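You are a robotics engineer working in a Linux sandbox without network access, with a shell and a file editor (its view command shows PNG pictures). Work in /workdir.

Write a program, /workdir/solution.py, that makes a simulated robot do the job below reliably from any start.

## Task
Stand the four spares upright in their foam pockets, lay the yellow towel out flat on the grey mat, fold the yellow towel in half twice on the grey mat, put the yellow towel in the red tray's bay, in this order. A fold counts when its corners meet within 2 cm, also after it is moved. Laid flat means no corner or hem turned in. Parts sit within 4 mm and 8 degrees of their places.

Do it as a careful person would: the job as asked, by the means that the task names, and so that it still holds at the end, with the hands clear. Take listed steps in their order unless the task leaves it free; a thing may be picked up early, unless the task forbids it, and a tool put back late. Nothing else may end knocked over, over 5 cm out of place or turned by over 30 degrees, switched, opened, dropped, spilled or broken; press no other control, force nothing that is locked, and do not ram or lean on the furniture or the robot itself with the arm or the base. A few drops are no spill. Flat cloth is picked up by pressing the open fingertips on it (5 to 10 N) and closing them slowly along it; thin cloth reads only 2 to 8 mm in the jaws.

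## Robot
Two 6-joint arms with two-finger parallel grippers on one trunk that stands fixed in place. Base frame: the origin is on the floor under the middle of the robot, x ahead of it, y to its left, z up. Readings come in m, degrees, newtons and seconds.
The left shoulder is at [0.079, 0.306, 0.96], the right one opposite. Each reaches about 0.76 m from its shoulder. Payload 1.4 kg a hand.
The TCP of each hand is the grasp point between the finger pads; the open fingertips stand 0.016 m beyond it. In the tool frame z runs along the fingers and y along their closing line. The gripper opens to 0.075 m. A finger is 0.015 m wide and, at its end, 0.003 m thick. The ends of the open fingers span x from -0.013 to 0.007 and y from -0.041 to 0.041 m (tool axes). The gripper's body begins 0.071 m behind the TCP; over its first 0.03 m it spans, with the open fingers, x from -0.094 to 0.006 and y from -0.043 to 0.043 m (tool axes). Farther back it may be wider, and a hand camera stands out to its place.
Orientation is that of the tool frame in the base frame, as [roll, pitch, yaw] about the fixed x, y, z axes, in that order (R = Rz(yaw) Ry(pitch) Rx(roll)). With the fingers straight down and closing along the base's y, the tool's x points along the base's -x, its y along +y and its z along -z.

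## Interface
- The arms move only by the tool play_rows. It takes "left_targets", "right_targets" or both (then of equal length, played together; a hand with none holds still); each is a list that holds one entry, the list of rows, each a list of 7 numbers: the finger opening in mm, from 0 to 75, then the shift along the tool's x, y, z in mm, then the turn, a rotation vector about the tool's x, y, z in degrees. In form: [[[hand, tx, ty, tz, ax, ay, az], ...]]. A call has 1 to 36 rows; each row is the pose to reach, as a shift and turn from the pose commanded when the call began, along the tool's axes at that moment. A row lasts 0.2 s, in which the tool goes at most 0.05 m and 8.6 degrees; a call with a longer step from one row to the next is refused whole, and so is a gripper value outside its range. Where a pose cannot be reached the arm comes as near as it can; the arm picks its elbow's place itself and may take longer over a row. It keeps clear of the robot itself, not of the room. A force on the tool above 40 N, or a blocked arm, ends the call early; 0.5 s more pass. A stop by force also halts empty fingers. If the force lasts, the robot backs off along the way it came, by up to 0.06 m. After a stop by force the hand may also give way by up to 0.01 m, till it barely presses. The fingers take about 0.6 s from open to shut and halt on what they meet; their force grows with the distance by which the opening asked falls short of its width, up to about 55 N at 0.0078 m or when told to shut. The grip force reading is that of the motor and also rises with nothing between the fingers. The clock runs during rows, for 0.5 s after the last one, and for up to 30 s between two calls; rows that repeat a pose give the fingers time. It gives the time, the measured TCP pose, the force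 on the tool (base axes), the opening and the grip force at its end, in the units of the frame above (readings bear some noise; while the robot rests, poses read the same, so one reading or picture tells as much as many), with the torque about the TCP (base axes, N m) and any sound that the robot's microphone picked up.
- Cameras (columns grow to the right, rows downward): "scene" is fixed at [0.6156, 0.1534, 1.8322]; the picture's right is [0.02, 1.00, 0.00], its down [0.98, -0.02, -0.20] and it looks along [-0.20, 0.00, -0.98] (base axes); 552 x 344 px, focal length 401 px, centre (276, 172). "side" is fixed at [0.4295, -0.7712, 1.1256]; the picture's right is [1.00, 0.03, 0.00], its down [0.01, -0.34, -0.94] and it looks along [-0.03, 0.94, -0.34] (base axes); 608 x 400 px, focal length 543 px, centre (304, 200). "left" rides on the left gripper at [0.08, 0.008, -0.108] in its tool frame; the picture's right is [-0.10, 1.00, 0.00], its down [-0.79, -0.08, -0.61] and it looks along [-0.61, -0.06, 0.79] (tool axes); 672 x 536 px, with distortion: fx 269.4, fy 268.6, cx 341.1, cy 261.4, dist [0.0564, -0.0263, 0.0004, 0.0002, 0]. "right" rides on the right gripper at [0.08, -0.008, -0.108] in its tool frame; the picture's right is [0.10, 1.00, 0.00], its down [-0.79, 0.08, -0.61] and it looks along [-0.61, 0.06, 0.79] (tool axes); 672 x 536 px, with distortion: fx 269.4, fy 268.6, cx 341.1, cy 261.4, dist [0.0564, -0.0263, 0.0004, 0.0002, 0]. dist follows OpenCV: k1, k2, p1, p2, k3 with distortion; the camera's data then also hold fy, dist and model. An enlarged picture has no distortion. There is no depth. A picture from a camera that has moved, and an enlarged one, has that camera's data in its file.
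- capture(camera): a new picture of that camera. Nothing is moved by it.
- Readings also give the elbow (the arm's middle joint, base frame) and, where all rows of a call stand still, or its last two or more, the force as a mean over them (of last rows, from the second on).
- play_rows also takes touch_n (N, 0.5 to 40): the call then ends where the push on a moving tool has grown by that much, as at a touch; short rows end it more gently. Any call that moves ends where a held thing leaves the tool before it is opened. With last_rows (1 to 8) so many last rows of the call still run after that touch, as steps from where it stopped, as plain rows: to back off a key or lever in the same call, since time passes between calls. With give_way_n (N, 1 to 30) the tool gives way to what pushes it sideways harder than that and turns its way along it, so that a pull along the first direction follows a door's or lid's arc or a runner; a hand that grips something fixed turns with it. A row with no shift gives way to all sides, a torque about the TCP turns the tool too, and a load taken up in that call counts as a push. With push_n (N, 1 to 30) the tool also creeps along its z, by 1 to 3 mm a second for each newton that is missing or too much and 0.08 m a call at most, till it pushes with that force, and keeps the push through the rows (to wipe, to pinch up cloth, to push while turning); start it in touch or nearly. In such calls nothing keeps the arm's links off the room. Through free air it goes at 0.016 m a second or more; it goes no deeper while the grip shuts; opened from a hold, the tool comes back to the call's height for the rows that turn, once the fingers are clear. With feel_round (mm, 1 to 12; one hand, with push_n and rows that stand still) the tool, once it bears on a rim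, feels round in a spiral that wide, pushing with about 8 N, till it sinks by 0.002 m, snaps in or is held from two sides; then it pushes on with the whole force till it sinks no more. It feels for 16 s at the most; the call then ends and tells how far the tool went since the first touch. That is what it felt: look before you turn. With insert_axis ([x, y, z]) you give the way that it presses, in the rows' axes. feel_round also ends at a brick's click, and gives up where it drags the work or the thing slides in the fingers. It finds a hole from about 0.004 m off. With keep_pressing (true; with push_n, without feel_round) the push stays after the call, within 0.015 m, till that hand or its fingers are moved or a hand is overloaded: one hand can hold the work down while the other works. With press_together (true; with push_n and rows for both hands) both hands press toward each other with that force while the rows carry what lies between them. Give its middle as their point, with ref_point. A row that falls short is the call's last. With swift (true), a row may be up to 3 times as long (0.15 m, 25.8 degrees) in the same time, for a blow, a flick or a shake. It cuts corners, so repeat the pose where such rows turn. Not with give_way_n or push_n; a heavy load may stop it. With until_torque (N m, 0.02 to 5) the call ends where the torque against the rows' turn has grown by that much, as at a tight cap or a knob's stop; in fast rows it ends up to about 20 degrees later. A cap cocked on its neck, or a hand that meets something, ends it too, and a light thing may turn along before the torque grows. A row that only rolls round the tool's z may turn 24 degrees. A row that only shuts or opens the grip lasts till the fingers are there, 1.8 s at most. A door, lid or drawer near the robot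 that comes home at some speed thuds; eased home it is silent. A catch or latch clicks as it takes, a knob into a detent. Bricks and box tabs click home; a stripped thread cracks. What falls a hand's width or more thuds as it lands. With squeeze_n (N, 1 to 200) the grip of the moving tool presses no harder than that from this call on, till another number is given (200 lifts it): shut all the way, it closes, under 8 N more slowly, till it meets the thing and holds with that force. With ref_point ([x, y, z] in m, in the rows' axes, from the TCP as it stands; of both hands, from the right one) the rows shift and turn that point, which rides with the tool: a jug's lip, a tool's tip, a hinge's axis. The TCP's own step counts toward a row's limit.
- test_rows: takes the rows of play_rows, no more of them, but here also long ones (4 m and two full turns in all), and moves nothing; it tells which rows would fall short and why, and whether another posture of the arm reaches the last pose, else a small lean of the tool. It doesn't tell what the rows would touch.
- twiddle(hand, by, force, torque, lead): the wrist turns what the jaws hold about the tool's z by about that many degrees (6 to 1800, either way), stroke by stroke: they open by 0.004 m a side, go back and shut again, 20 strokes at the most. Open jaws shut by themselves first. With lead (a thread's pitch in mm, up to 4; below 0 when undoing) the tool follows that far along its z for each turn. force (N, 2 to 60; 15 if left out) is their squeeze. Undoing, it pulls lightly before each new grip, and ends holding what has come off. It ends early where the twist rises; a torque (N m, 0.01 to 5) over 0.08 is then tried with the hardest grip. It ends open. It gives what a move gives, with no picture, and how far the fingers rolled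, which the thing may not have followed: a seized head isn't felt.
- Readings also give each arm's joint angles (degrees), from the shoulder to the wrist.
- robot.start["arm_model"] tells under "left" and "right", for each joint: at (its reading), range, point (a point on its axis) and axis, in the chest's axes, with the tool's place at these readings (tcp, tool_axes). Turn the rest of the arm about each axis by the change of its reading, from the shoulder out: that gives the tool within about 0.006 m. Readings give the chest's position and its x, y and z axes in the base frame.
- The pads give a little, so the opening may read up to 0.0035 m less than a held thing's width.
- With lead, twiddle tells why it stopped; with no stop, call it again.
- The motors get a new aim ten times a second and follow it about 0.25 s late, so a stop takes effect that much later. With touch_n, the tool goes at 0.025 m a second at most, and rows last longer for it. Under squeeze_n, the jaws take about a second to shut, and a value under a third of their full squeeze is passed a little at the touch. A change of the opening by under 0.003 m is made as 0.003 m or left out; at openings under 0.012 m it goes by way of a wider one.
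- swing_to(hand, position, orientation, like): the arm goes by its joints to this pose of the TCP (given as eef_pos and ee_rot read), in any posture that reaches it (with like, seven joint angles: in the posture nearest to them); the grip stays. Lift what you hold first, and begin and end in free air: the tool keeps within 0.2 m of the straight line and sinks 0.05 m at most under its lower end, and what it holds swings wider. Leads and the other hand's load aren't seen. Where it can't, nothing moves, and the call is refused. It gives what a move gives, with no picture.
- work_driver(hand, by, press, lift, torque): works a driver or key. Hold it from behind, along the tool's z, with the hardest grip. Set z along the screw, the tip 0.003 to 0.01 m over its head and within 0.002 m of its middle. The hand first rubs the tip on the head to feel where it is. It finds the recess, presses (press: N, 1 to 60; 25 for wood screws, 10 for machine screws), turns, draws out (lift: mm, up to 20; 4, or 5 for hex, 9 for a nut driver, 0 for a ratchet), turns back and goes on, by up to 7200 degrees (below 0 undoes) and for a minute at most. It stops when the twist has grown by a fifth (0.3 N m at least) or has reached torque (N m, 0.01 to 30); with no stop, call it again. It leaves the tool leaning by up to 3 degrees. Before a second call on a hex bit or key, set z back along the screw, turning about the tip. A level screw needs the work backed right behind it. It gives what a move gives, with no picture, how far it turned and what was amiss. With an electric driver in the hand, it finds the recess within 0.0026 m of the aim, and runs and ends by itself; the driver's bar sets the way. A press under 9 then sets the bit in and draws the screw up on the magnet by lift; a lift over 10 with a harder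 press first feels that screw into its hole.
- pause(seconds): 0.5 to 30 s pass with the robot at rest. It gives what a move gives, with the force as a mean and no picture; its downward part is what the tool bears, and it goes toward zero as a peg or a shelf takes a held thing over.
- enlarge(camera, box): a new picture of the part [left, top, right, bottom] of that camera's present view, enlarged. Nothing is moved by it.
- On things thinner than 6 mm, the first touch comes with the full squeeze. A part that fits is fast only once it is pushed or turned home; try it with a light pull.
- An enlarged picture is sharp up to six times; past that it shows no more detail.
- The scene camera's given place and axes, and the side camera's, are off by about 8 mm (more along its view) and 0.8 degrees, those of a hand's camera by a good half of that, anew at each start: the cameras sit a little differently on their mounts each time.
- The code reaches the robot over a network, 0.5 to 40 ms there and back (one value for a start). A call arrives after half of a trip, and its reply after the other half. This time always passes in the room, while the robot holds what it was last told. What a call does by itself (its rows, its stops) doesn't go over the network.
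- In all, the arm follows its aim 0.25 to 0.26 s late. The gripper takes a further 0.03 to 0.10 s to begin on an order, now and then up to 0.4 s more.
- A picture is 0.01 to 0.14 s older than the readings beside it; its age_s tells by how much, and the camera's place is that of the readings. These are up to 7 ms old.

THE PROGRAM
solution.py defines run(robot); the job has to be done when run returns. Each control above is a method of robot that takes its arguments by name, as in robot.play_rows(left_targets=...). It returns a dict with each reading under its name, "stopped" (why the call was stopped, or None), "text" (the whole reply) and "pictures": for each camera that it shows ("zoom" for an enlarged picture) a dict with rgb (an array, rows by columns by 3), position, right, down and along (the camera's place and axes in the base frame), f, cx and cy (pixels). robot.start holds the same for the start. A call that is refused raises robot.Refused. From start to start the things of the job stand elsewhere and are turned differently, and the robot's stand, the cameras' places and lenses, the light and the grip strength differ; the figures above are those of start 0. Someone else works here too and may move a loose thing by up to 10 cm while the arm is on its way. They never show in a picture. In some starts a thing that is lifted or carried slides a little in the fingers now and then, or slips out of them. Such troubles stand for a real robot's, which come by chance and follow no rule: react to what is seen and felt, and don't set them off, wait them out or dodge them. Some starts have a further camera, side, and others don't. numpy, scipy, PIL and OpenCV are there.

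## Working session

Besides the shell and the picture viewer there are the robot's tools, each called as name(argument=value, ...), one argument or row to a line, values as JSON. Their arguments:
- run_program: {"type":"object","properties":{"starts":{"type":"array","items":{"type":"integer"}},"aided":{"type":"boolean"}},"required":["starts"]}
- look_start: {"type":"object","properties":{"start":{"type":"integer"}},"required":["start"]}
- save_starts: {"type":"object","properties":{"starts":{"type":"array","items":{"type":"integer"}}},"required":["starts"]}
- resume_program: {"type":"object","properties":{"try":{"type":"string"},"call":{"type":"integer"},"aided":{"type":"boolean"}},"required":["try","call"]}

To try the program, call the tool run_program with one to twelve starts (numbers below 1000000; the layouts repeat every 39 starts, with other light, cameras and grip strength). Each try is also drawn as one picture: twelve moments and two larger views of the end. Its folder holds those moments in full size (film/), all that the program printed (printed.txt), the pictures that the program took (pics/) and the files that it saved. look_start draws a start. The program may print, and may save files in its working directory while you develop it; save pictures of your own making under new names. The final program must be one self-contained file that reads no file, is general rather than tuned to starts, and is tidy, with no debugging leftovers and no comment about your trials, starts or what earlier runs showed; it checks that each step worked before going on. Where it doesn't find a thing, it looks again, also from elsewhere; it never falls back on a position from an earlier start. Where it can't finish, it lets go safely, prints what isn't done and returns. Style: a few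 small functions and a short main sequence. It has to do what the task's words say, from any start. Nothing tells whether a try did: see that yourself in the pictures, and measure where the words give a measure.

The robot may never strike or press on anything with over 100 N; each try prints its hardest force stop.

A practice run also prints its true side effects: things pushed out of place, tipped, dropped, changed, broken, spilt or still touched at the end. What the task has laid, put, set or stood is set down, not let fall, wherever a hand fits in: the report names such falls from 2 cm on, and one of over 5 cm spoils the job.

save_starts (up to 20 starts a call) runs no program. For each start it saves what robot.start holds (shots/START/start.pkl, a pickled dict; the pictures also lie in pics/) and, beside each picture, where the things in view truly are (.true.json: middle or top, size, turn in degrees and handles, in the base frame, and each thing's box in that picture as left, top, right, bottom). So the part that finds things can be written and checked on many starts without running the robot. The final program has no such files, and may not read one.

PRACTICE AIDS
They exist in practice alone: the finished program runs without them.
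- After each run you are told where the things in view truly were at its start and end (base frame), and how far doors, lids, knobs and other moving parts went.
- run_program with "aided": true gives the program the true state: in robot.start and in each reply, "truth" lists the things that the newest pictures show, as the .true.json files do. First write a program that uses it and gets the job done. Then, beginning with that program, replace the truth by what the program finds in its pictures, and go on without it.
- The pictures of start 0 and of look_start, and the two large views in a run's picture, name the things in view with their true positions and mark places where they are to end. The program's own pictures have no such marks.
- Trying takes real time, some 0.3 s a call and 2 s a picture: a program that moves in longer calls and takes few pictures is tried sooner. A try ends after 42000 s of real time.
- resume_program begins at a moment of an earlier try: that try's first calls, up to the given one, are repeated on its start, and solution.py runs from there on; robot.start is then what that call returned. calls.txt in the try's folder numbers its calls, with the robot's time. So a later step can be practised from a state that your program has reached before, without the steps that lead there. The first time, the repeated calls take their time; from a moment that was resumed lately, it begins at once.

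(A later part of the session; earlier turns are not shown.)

View /workdir/v/a.png

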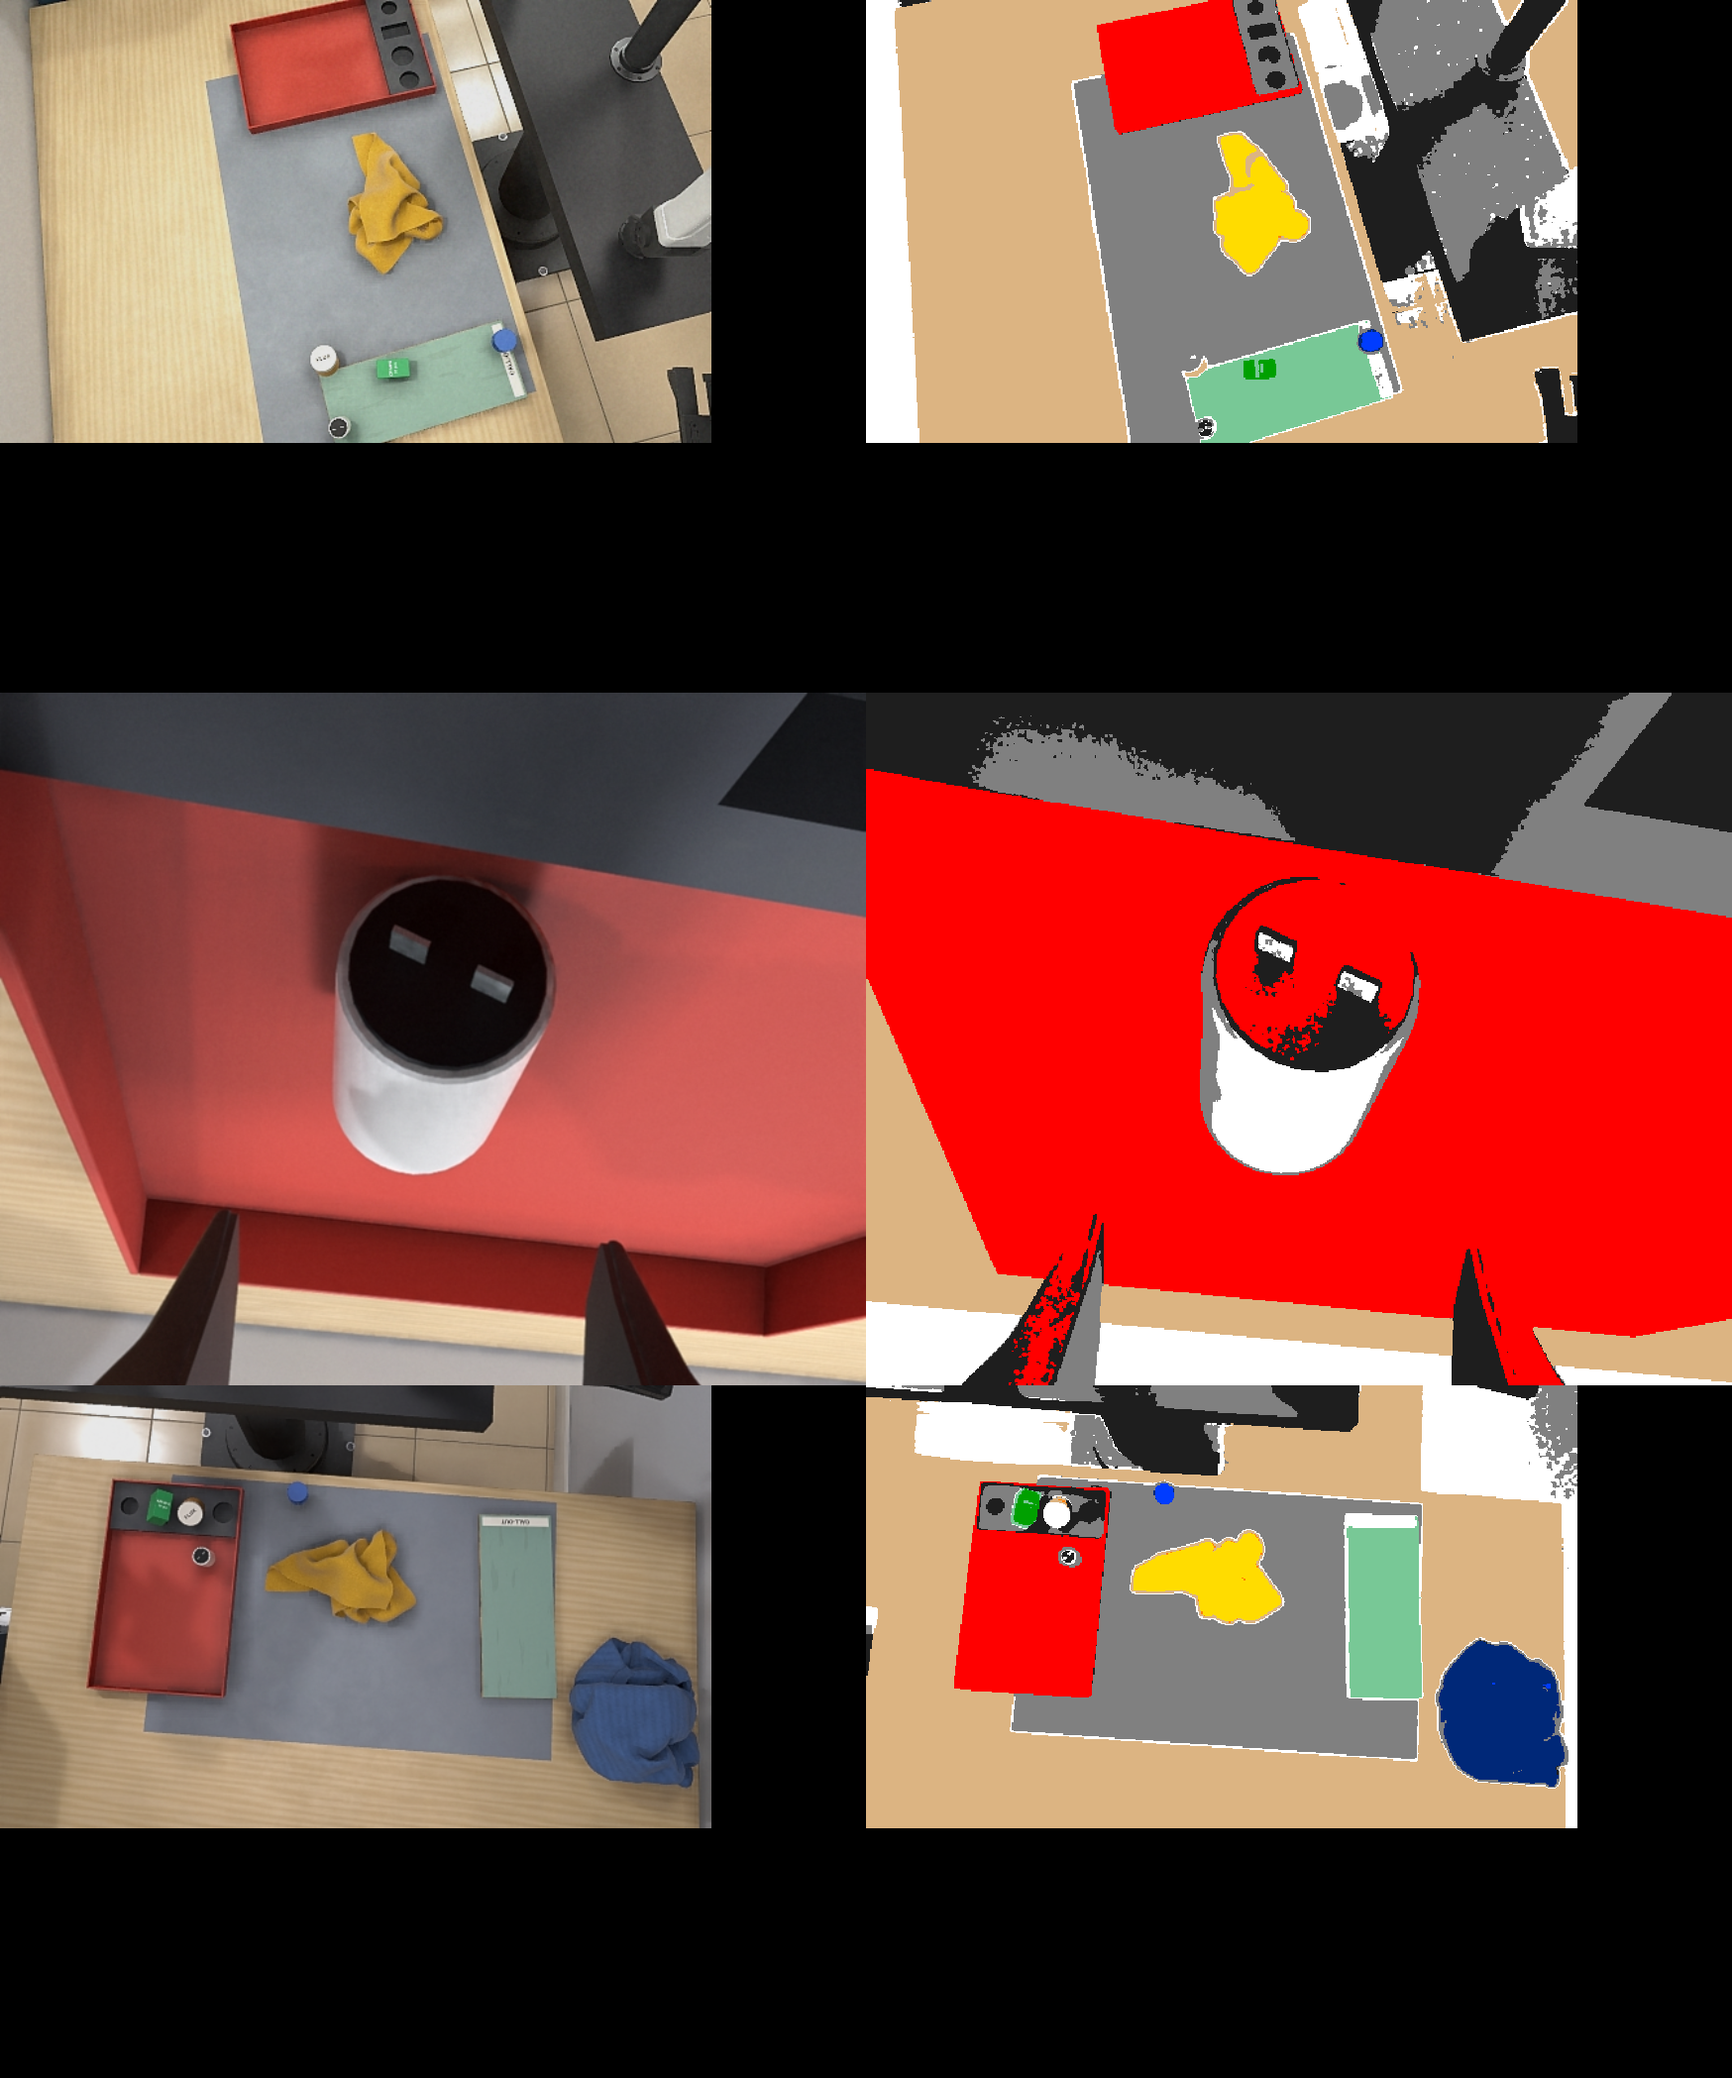

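```bash
cd /workdir; ls; ls src dev runs; wc -l src/*.py; cat src/a_base.py src/b_sight.py
```

```text
dev
mont.py
pics
runs
shots
solution.py
src
start0
v
dev:
__pycache__
aid.py
an1.py
an2.py
an3.py
an4.py
an5.py
crop.py
ctx.sh
fake.py
fl.sh
head.py
kin.py
lg.sh
lib.py
mot.py
old_towel.py
poses.pkl
show.py
src_012
src_013
t1.py
t10.py
t11.py
t12.py
t13.py
t14.py
t15.py
t16.py
t17.py
t18.py
t19.py
t2.py
t20.py
t21.py
t22.py
t23.py
t24.py
t25.py
t26.py
t27.py
t28.py
t3.py
t4.py
t5.py
t6.py
t7.py
t8.py
t9.py
top.py
vis0.py

runs:
003_start0
004_start0
005_start12
005_start19
005_start9
006_start0
006_start1
006_start14
006_start17
006_start2
006_start3
006_start4
006_start5
006_start6
006_start7
006_start8
006_start9
007_start1
007_start12
007_start19
007_start5
007_start9
008_start1
008_start12
008_start19
008_start3
008_start4
008_start9
009_start1
009_start11
009_start12
009_start14
009_start16
009_start19
009_start24
009_start3
009_start4
009_start5
009_start6
009_start9
010_start12
010_start19
010_start5
010_start9
011_start0
011_start16
011_start17
011_start6
012_start14
012_start16
012_start17
012_start19
012_start2
012_start6
012_start7
012_start9
013_start13
013_start14
013_start16
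013_start17
013_start19
013_start2
013_start21
013_start22
013_start3
013_start6
013_start7
013_start9
014_start9
015_start0
015_start1
015_start12
015_start13
015_start14
015_start19
015_start2
015_start21
015_start22
015_start3
015_start5
015_start9
016_start1
016_start12
016_start14
016_start19
016_start2
016_start9

src:
a_base.py
b_sight.py
c_arm.py
d_room.py
e_spare_sight.py
f_spare_plans.py
g_spare_moves.py
h_outline.py
i_cloth.py
j_towel.py
  120 src/a_base.py
  211 src/b_sight.py
  364 src/c_arm.py
   61 src/d_room.py
  167 src/e_spare_sight.py
  127 src/f_spare_plans.py
  208 src/g_spare_moves.py
   71 src/h_outline.py
  146 src/i_cloth.py
  220 src/j_towel.py
 1695 total
"""Stands four spares in their foam pockets, then spreads, folds and stows the yellow towel."""
import copy
import functools

import cv2
import numpy as np
from scipy import ndimage
from scipy.spatial.transform import Rotation
import pickle, time  #dbg
LOG = []  #dbg
def note(*words):  #dbg
    if not LOG: LOG.append(open('log.txt', 'a', buffering=1)); np.set_printoptions(precision=4, suppress=True, linewidth=220)  #dbg
    print(*words, file=LOG[0])  #dbg

HANDS = ("left", "right")
SIDE, OTHER = {"left": 1, "right": -1}, {"left": "right", "right": "left"}
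X, Y, Z = np.eye(3)

# Sizes in metres.
TABLE, TABLE_SIZE, TABLE_SHIFT = 0.735, (0.58, 1.2), 0.05
MAT_SIZE = (0.45, 0.70)
TRAY_SIZE, TRAY_RIM = (0.36, 0.23), TABLE + 0.030
BAY_SIZE, BAY_SHIFT, BAY_FLOOR = (0.266, 0.22), 0.042, TABLE + 0.004
FOAM_SIZE, FOAM_SHIFT, FOAM_TOP, POCKET_FLOOR = (0.0845, 0.22), -0.1327, TABLE + 0.022, TABLE + 0.007
BOARD_SIZE, BOARD_TOP = (0.32, 0.13), TABLE + 0.009
DECK_SIZE, DECK_TOP, TRAVEL = (0.35, 0.88), 0.865, 0.91
FINGERTIP = 0.016


class Trouble(Exception):
    """A step could not be done."""


# ---------------------------------------------------------------- geometry

def norm(v):
    return float(np.linalg.norm(v))


def unit(v):
    return np.asarray(v, float) / max(norm(v), 1e-9)


def turn(vector):
    return cv2.Rodrigues(np.asarray(vector, float))[0]


def angle_of(R):
    return Rotation.from_matrix(R).as_rotvec()


def aligned(a, b):
    """The least turn that brings direction a to direction b."""
    return turn(unit(np.cross(a, b)) * np.arctan2(norm(np.cross(a, b)), a @ b))


def heading(yaw):
    return np.array([np.cos(yaw), np.sin(yaw), 0.0])


def bearing(v):
    return float(np.arctan2(v[1], v[0]))


def at_height(p, z):
    return np.array([p[0], p[1], z], float)


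def tilt(axis):
    return float(np.arccos(np.clip(axis[2], -1, 1)))


def compose(a, b):
    """Pose b, which is given in the frame of pose a, in the base frame."""
    return a[0] + a[1] @ b[0], a[1] @ b[1]


def inverse(pose):
    return -pose[1].T @ pose[0], pose[1].T


def placed(pose, points):
    return pose[0] + points @ pose[1].T


def raised(pose, height):
    return pose[0] + height * Z, pose[1]


def shifted(pose, change, pivot):
    """A pose moved by change[:3] and turned about the pivot by change[3:]."""
    Q = turn(change[3:])
    return pivot + change[:3] + Q @ (pose[0] - pivot), Q @ pose[1]


def hand_down(closing, pitch=0.0):
    """The tool with its fingers down and closing along a level line, pitched about that line."""
    y = unit(at_height(closing, 0))
    return turn(-y * pitch) @ np.c_[np.cross(y, -Z), y, -Z]


class Rect:
    """A level rectangle; its first axis points along yaw."""

    def __init__(self, centre, yaw, size):
        self.centre, self.yaw, self.size = np.array(centre, float), yaw, np.array(size, float)
        self.axes = turn(Z * yaw)

    def point(self, a, b, up=0.0):
        return self.centre + self.axes @ [a, b, up]

    def local(self, points):
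        return (np.asarray(points) - self.centre) @ self.axes

    def outside(self, points):
        """How far points lie beyond the outline; negative inside."""
        return (np.abs(self.local(points)[..., :2]) - self.size / 2).max(-1)

    def corners(self):
        return np.array([self.point(*self.size * signs / 2) for signs in ((-1, -1), (1, -1), (1, 1), (-1, 1))])


# ---------------------------------------------------------------- pictures

GREY, DARK, WHITE, WOOD, RED, PALE, YELLOW, AMBER, GREEN, NAVY, BLUE, UNSEEN = (1 << i for i in range(12))
DULL, ANY = GREY | DARK | WHITE, UNSEEN - 1


class View:
    """A picture with its camera, and a colour class for each pixel."""

    def __init__(self, picture, pose=None):
        self.picture, self.rgb = picture, picture["rgb"].astype(np.float32)
        self.pose = pose or self.stated_pose(picture)
        self.focal = np.array([picture["f"], picture.get("fy", picture["f"])])
        self.middle = np.array([picture["cx"], picture["cy"]]) - 0.5
        self.dist = np.array(picture.get("dist", np.zeros(5)), float)
        self.limit = np.array(self.rgb.shape[1::-1]) - 1

    @staticmethod
    def stated_pose(picture):
        u, _, v = np.linalg.svd(np.c_[picture["right"], picture["down"], picture["along"]])
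        return np.array(picture["position"], float), u @ v

    def project(self, points, pose=None):
        eye, R = pose or self.pose
        P = (np.asarray(points, float) - eye) @ R
        flat = np.clip(P[..., :2] / np.maximum(P[..., 2:], 1e-6), -3, 3)
        x, y = flat[..., 0], flat[..., 1]
        r = np.minimum(x * x + y * y, 2.8)
        k1, k2, p1, p2, _ = self.dist
        g = 1 + k1 * r + k2 * r * r
        bent = [x * g + 2 * p1 * x * y + p2 * (r + 2 * x * x), y * g + p1 * (r + 2 * y * y) + 2 * p2 * x * y]
        return np.stack(bent, -1) * self.focal + self.middle

    def rays(self, pixels):
        K = np.array([[self.focal[0], 0, self.middle[0]], [0, self.focal[1], self.middle[1]], [0, 0, 1]])
        flat = cv2.undistortPoints(np.asarray(pixels, float).reshape(-1, 1, 2), K, self.dist).reshape(-1, 2)
        return np.c_[flat, np.ones(len(flat))] @ self.pose[1].T

    def on_level(self, pixels, z):
        rays = self.rays(pixels)
        return self.pose[0] + rays * ((z - self.pose[0][2]) / rays[:, 2])[:, None]

    def holds(self, pixels, margin=0):
        return ((pixels >= margin) & (pixels <= self.limit - margin)).all(-1)

    def sample(self, image, pixels):
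        at = np.asarray(pixels, np.float32)
        grid = at.reshape(-1, at.shape[-2], 2)
        values = cv2.remap(image, grid[..., 0], grid[..., 1], cv2.INTER_LINEAR, borderMode=cv2.BORDER_REPLICATE)
        return values.reshape(at.shape[:-1] + image.shape[2:])

    def classes_at(self, pixels):
        i = np.clip(np.rint(pixels), 0, self.limit).astype(int)
        return np.where(self.holds(pixels), self.classes[i[..., 1], i[..., 0]], UNSEEN)

    def tones(self):
        light = np.log(cv2.GaussianBlur(self.rgb, (0, 0), 0.8) + 4)
        return np.dstack([light[..., 0] - light[..., 1], light[..., 2] - light[..., 1], light[..., 1]])

    def find_grey(self, centre, size):
        """The tone of the mat, which is sought in a square round the centre."""
        pixels = self.project(level_grid(centre, (size, size), 0.016).reshape(-1, 3))
        seen = self.sample(self.tones(), pixels)[self.holds(pixels)]
        seen = seen[(np.abs(seen[:, 0] + 0.06) < 0.15) & (seen[:, 1] > -0.08) & (seen[:, 1] < 0.4)]
        if len(seen) < 10:
            raise Trouble("the mat is not in view")
        return np.median(seen[seen[:, 2] > np.percentile(seen[:, 2], 90) - 0.45], 0)

    def classify(self, grey):
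        """Sorts the pixels by their colour relative to that of the mat."""
        self.grey, self.tone = grey, self.tones() - np.float32(grey)
        red, blue, bright = self.tone.transpose(2, 0, 1)
        rules = {RED: (red > 0.5) & (blue > -0.5), YELLOW: (blue < -0.6) & (red > 0.05),
                 AMBER: (blue < -0.47) & (red > 0.25), GREEN: (red < -0.45) & (blue < -0.25),
                 BLUE: (blue > 0.3) & (blue + 0.55 * red > 0.21) | (blue > 0.42),
                 NAVY: (blue > 0.18) & (red < -0.13), DARK: bright < -0.8, PALE: (red < -0.06) & (blue < -0.05),
                 WOOD: (blue < -0.19) & (red > 0.04), WHITE: (blue < -0.05) & (red < 0.14)}
        self.classes = np.select(list(rules.values()), list(rules), GREY).astype(np.int16)
        return self

    def edge_offsets(self, pixels, normals, inner, outer, reach):
        """How far along each normal the picture changes from the inner colours to the outer ones.

        Where these are the same, it has to get brighter."""
        steps = np.arange(-reach - 4, reach + 5)
        probes = pixels[:, None] + steps[None, :, None] * normals[:, None]
        classes, colours = self.classes_at(probes), self.sample(self.rgb, probes)
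        before, after = classes & inner[:, None] > 0, classes & outer[:, None] > 0
        slope = np.zeros(classes.shape)
        slope[:, 1:-1] = np.linalg.norm(colours[:, 2:] - colours[:, :-2], axis=2)
        score = slope / (1 + (steps / (0.7 * reach + 1)) ** 2)
        score[:, 4:-4] *= before[:, 1:-7] & before[:, 2:-6] & after[:, 6:-2] & after[:, 7:-1]
        score[:, 1:-1] *= (inner != outer)[:, None] | (colours[:, 2:, 1] > colours[:, :-2, 1])
        rows, peak = np.arange(len(pixels)), score[:, 4:-4].argmax(1) + 4
        a, b, c = (slope[rows, peak + k] for k in (-1, 0, 1))
        return steps[peak] + np.clip(0.5 * (a - c) / np.minimum(a - 2 * b + c, -1e-3), -1, 1), score[rows, peak] > 3


def level_grid(centre, size, step):
    a, b = (np.arange(-s / 2, s / 2 + 1e-6, step) for s in size)
    return centre + np.stack(np.meshgrid(a, b, [0], indexing="ij"), -1)[:, :, 0]


def outline(rect, inner, outer, eye=None, step=0.008):
    """Edge samples of a rectangle: rows of point, direction, inner and outer colours.

    With an eye, the sides that face it are taken at their foot."""
    rows, corners = [], rect.corners()
    for a, b in zip(corners, np.roll(corners, -1, 0)):
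        points = np.linspace(a, b, max(5, round(norm(b - a) / step + 0.1)))[1:-1]
        if eye is not None and (eye - a) @ np.cross(b - a, Z) > 0:
            points[:, 2] = TABLE
        rows.append(np.c_[points, np.tile([*unit(b - a), inner, outer], (len(points), 1))])
    return np.vstack(rows)


def fit_edges(view, model, prior, reaches):
    """Finds the parameters with which model(parameters), a camera pose and edge samples, fits the view.

    Returns them with their covariance and the indices of the samples that agree."""
    x, stiffness = np.zeros(len(prior)), np.linalg.inv(prior)
    for reach in reaches:
        pose, edges = model(x)
        pixels = view.project(edges[:, :3], pose)
        along = view.project(edges[:, :3] + 1e-3 * edges[:, 3:6], pose) - pixels
        normals = along[:, ::-1] * [-1, 1] / np.linalg.norm(along, axis=1, keepdims=True).clip(1e-9)
        offsets, found = view.edge_offsets(pixels, normals, *edges[:, 6:].T.astype(int), reach)
        nudged = (model(x + d) for d in np.eye(len(x)) * 1e-6)
        moves = [((view.project(e[:, :3], p) - pixels) * normals).sum(1) / 1e-6 for p, e in nudged]
        misfit, J, step = -offsets[found], np.transpose(moves)[found], np.zeros(len(x))
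        for share in (0.5, 0.35, 0.25, 0.18, 0.18):
            error, scale = misfit + J @ step, max(0.6, reach * share)
            weight = 1 / (2 * scale * (1 + (error / scale) ** 2)) ** 2
            H = J.T @ (J * weight[:, None]) + stiffness
            step -= np.linalg.solve(H, J.T @ (weight * error) + stiffness @ (x + step))
        x = x + step
    return x, np.linalg.inv(H), np.flatnonzero(found)[np.abs(misfit + J @ step) < 0.4 * reach]


def spread(*sigmas):
    return np.diag(np.hstack(sigmas).astype(float) ** 2)


def find_rect(view, size, z, own, around):
    """The rectangle of this size, in front of the robot, that best holds its own colours within the others."""
    step, rim = 0.005, 7
    centre = np.array([0.45, 0.1, z])
    cells = np.rint(np.array(size) / step).astype(int)
    best = -np.inf, None
    for yaw in np.radians(np.arange(-87, 91, 3)):
        grid = centre + level_grid(np.zeros(3), (1.4, 1.4), step) @ turn(Z * yaw).T
        classes = view.classes_at(view.project(grid))
        score = ((classes & own > 0).astype(np.float32) - (classes & around > 0)) * (grid[..., 0] > 0.17)
        inside, ringed = (cv2.boxFilter(score, -1, tuple((cells + k)[::-1].tolist()), normalize=False,
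                                        borderType=cv2.BORDER_CONSTANT) for k in (0, 2 * rim))
        total = inside - (ringed - inside).clip(0) - 0.7 * (ringed - inside).clip(max=0)
        peak = np.unravel_index(total.argmax(), total.shape)
        if total[peak] > best[0]:
            best = total[peak], Rect(grid[peak], yaw, size)
    return best[1]


class Bench:
    """Where the mat, the tray and the board lie, and where the scene camera truly is."""

    def __init__(self, picture):
        view = View(picture)
        view.classify(view.find_grey([0.45, 0.1, TABLE], 0.5))
        self.mat = find_rect(view, MAT_SIZE, TABLE, GREY, WOOD)
        self.grey = view.classify(view.find_grey(self.mat.centre, 0.42)).grey
        self.eye = view.pose
        self.find_loose(view)
        self.refine(view, camera=1.0)

    def follow(self, view):
        """Finds the tray and the board anew if a scene view no longer shows them where they were."""
        inside = [view.classes_at(view.project(placed((r.centre, r.axes), level_grid(np.zeros(3), r.size, 0.01))))
                  for r in (self.tray, self.board)]
        if np.mean(inside[0] & (WOOD | GREY) > 0) > 0.1 or np.mean(inside[1] & (WOOD | GREY) > 0) > 0.15:
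            note("MOVED", [np.mean(i & (WOOD | GREY) > 0) for i in inside])  #dbg
            self.find_loose(view)
            self.refine(view, camera=0.01)

    def find_loose(self, view):
        self.tray = find_rect(view, TRAY_SIZE, TRAY_RIM, RED, GREY | WOOD)
        self.board = find_rect(view, BOARD_SIZE, BOARD_TOP, PALE, GREY | WOOD)

    @property
    def bay(self):
        return Rect(at_height(self.foam.point(BAY_SHIFT - FOAM_SHIFT, 0), BAY_FLOOR), self.foam.yaw, BAY_SIZE)

    def edges(self, eye, rects=None):
        mat, tray, board = rects or (self.mat, self.tray, self.board)
        return np.vstack([outline(mat, DULL, WOOD), outline(tray, RED, DULL | WOOD, eye),
                          outline(board, PALE | WHITE, GREY | DARK | WOOD)])

    def refine(self, view, camera):
        def guess(x):
            rects = [Rect(r.centre + [a, b, 0], r.yaw + c, r.size)
                     for r, (a, b, c) in zip((self.mat, self.tray, self.board), x[6:].reshape(3, 3))]
            return shifted(self.eye, x[:6], self.eye[0]), rects

        def model(x):
            pose, rects = guess(x)
            return pose, self.edges(self.eye[0], rects)

        prior = spread([0.01 * camera] * 3, [0.014 * camera] * 3, [0.02, 0.02, 0.05] * 3)
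        self.eye, (self.mat, self.tray, self.board) = guess(fit_edges(view, model, prior, (12, 8, 5, 3, 3))[0])
        self.foam = Rect(at_height(self.tray.point(FOAM_SHIFT, 0), FOAM_TOP), self.tray.yaw, FOAM_SIZE)
```

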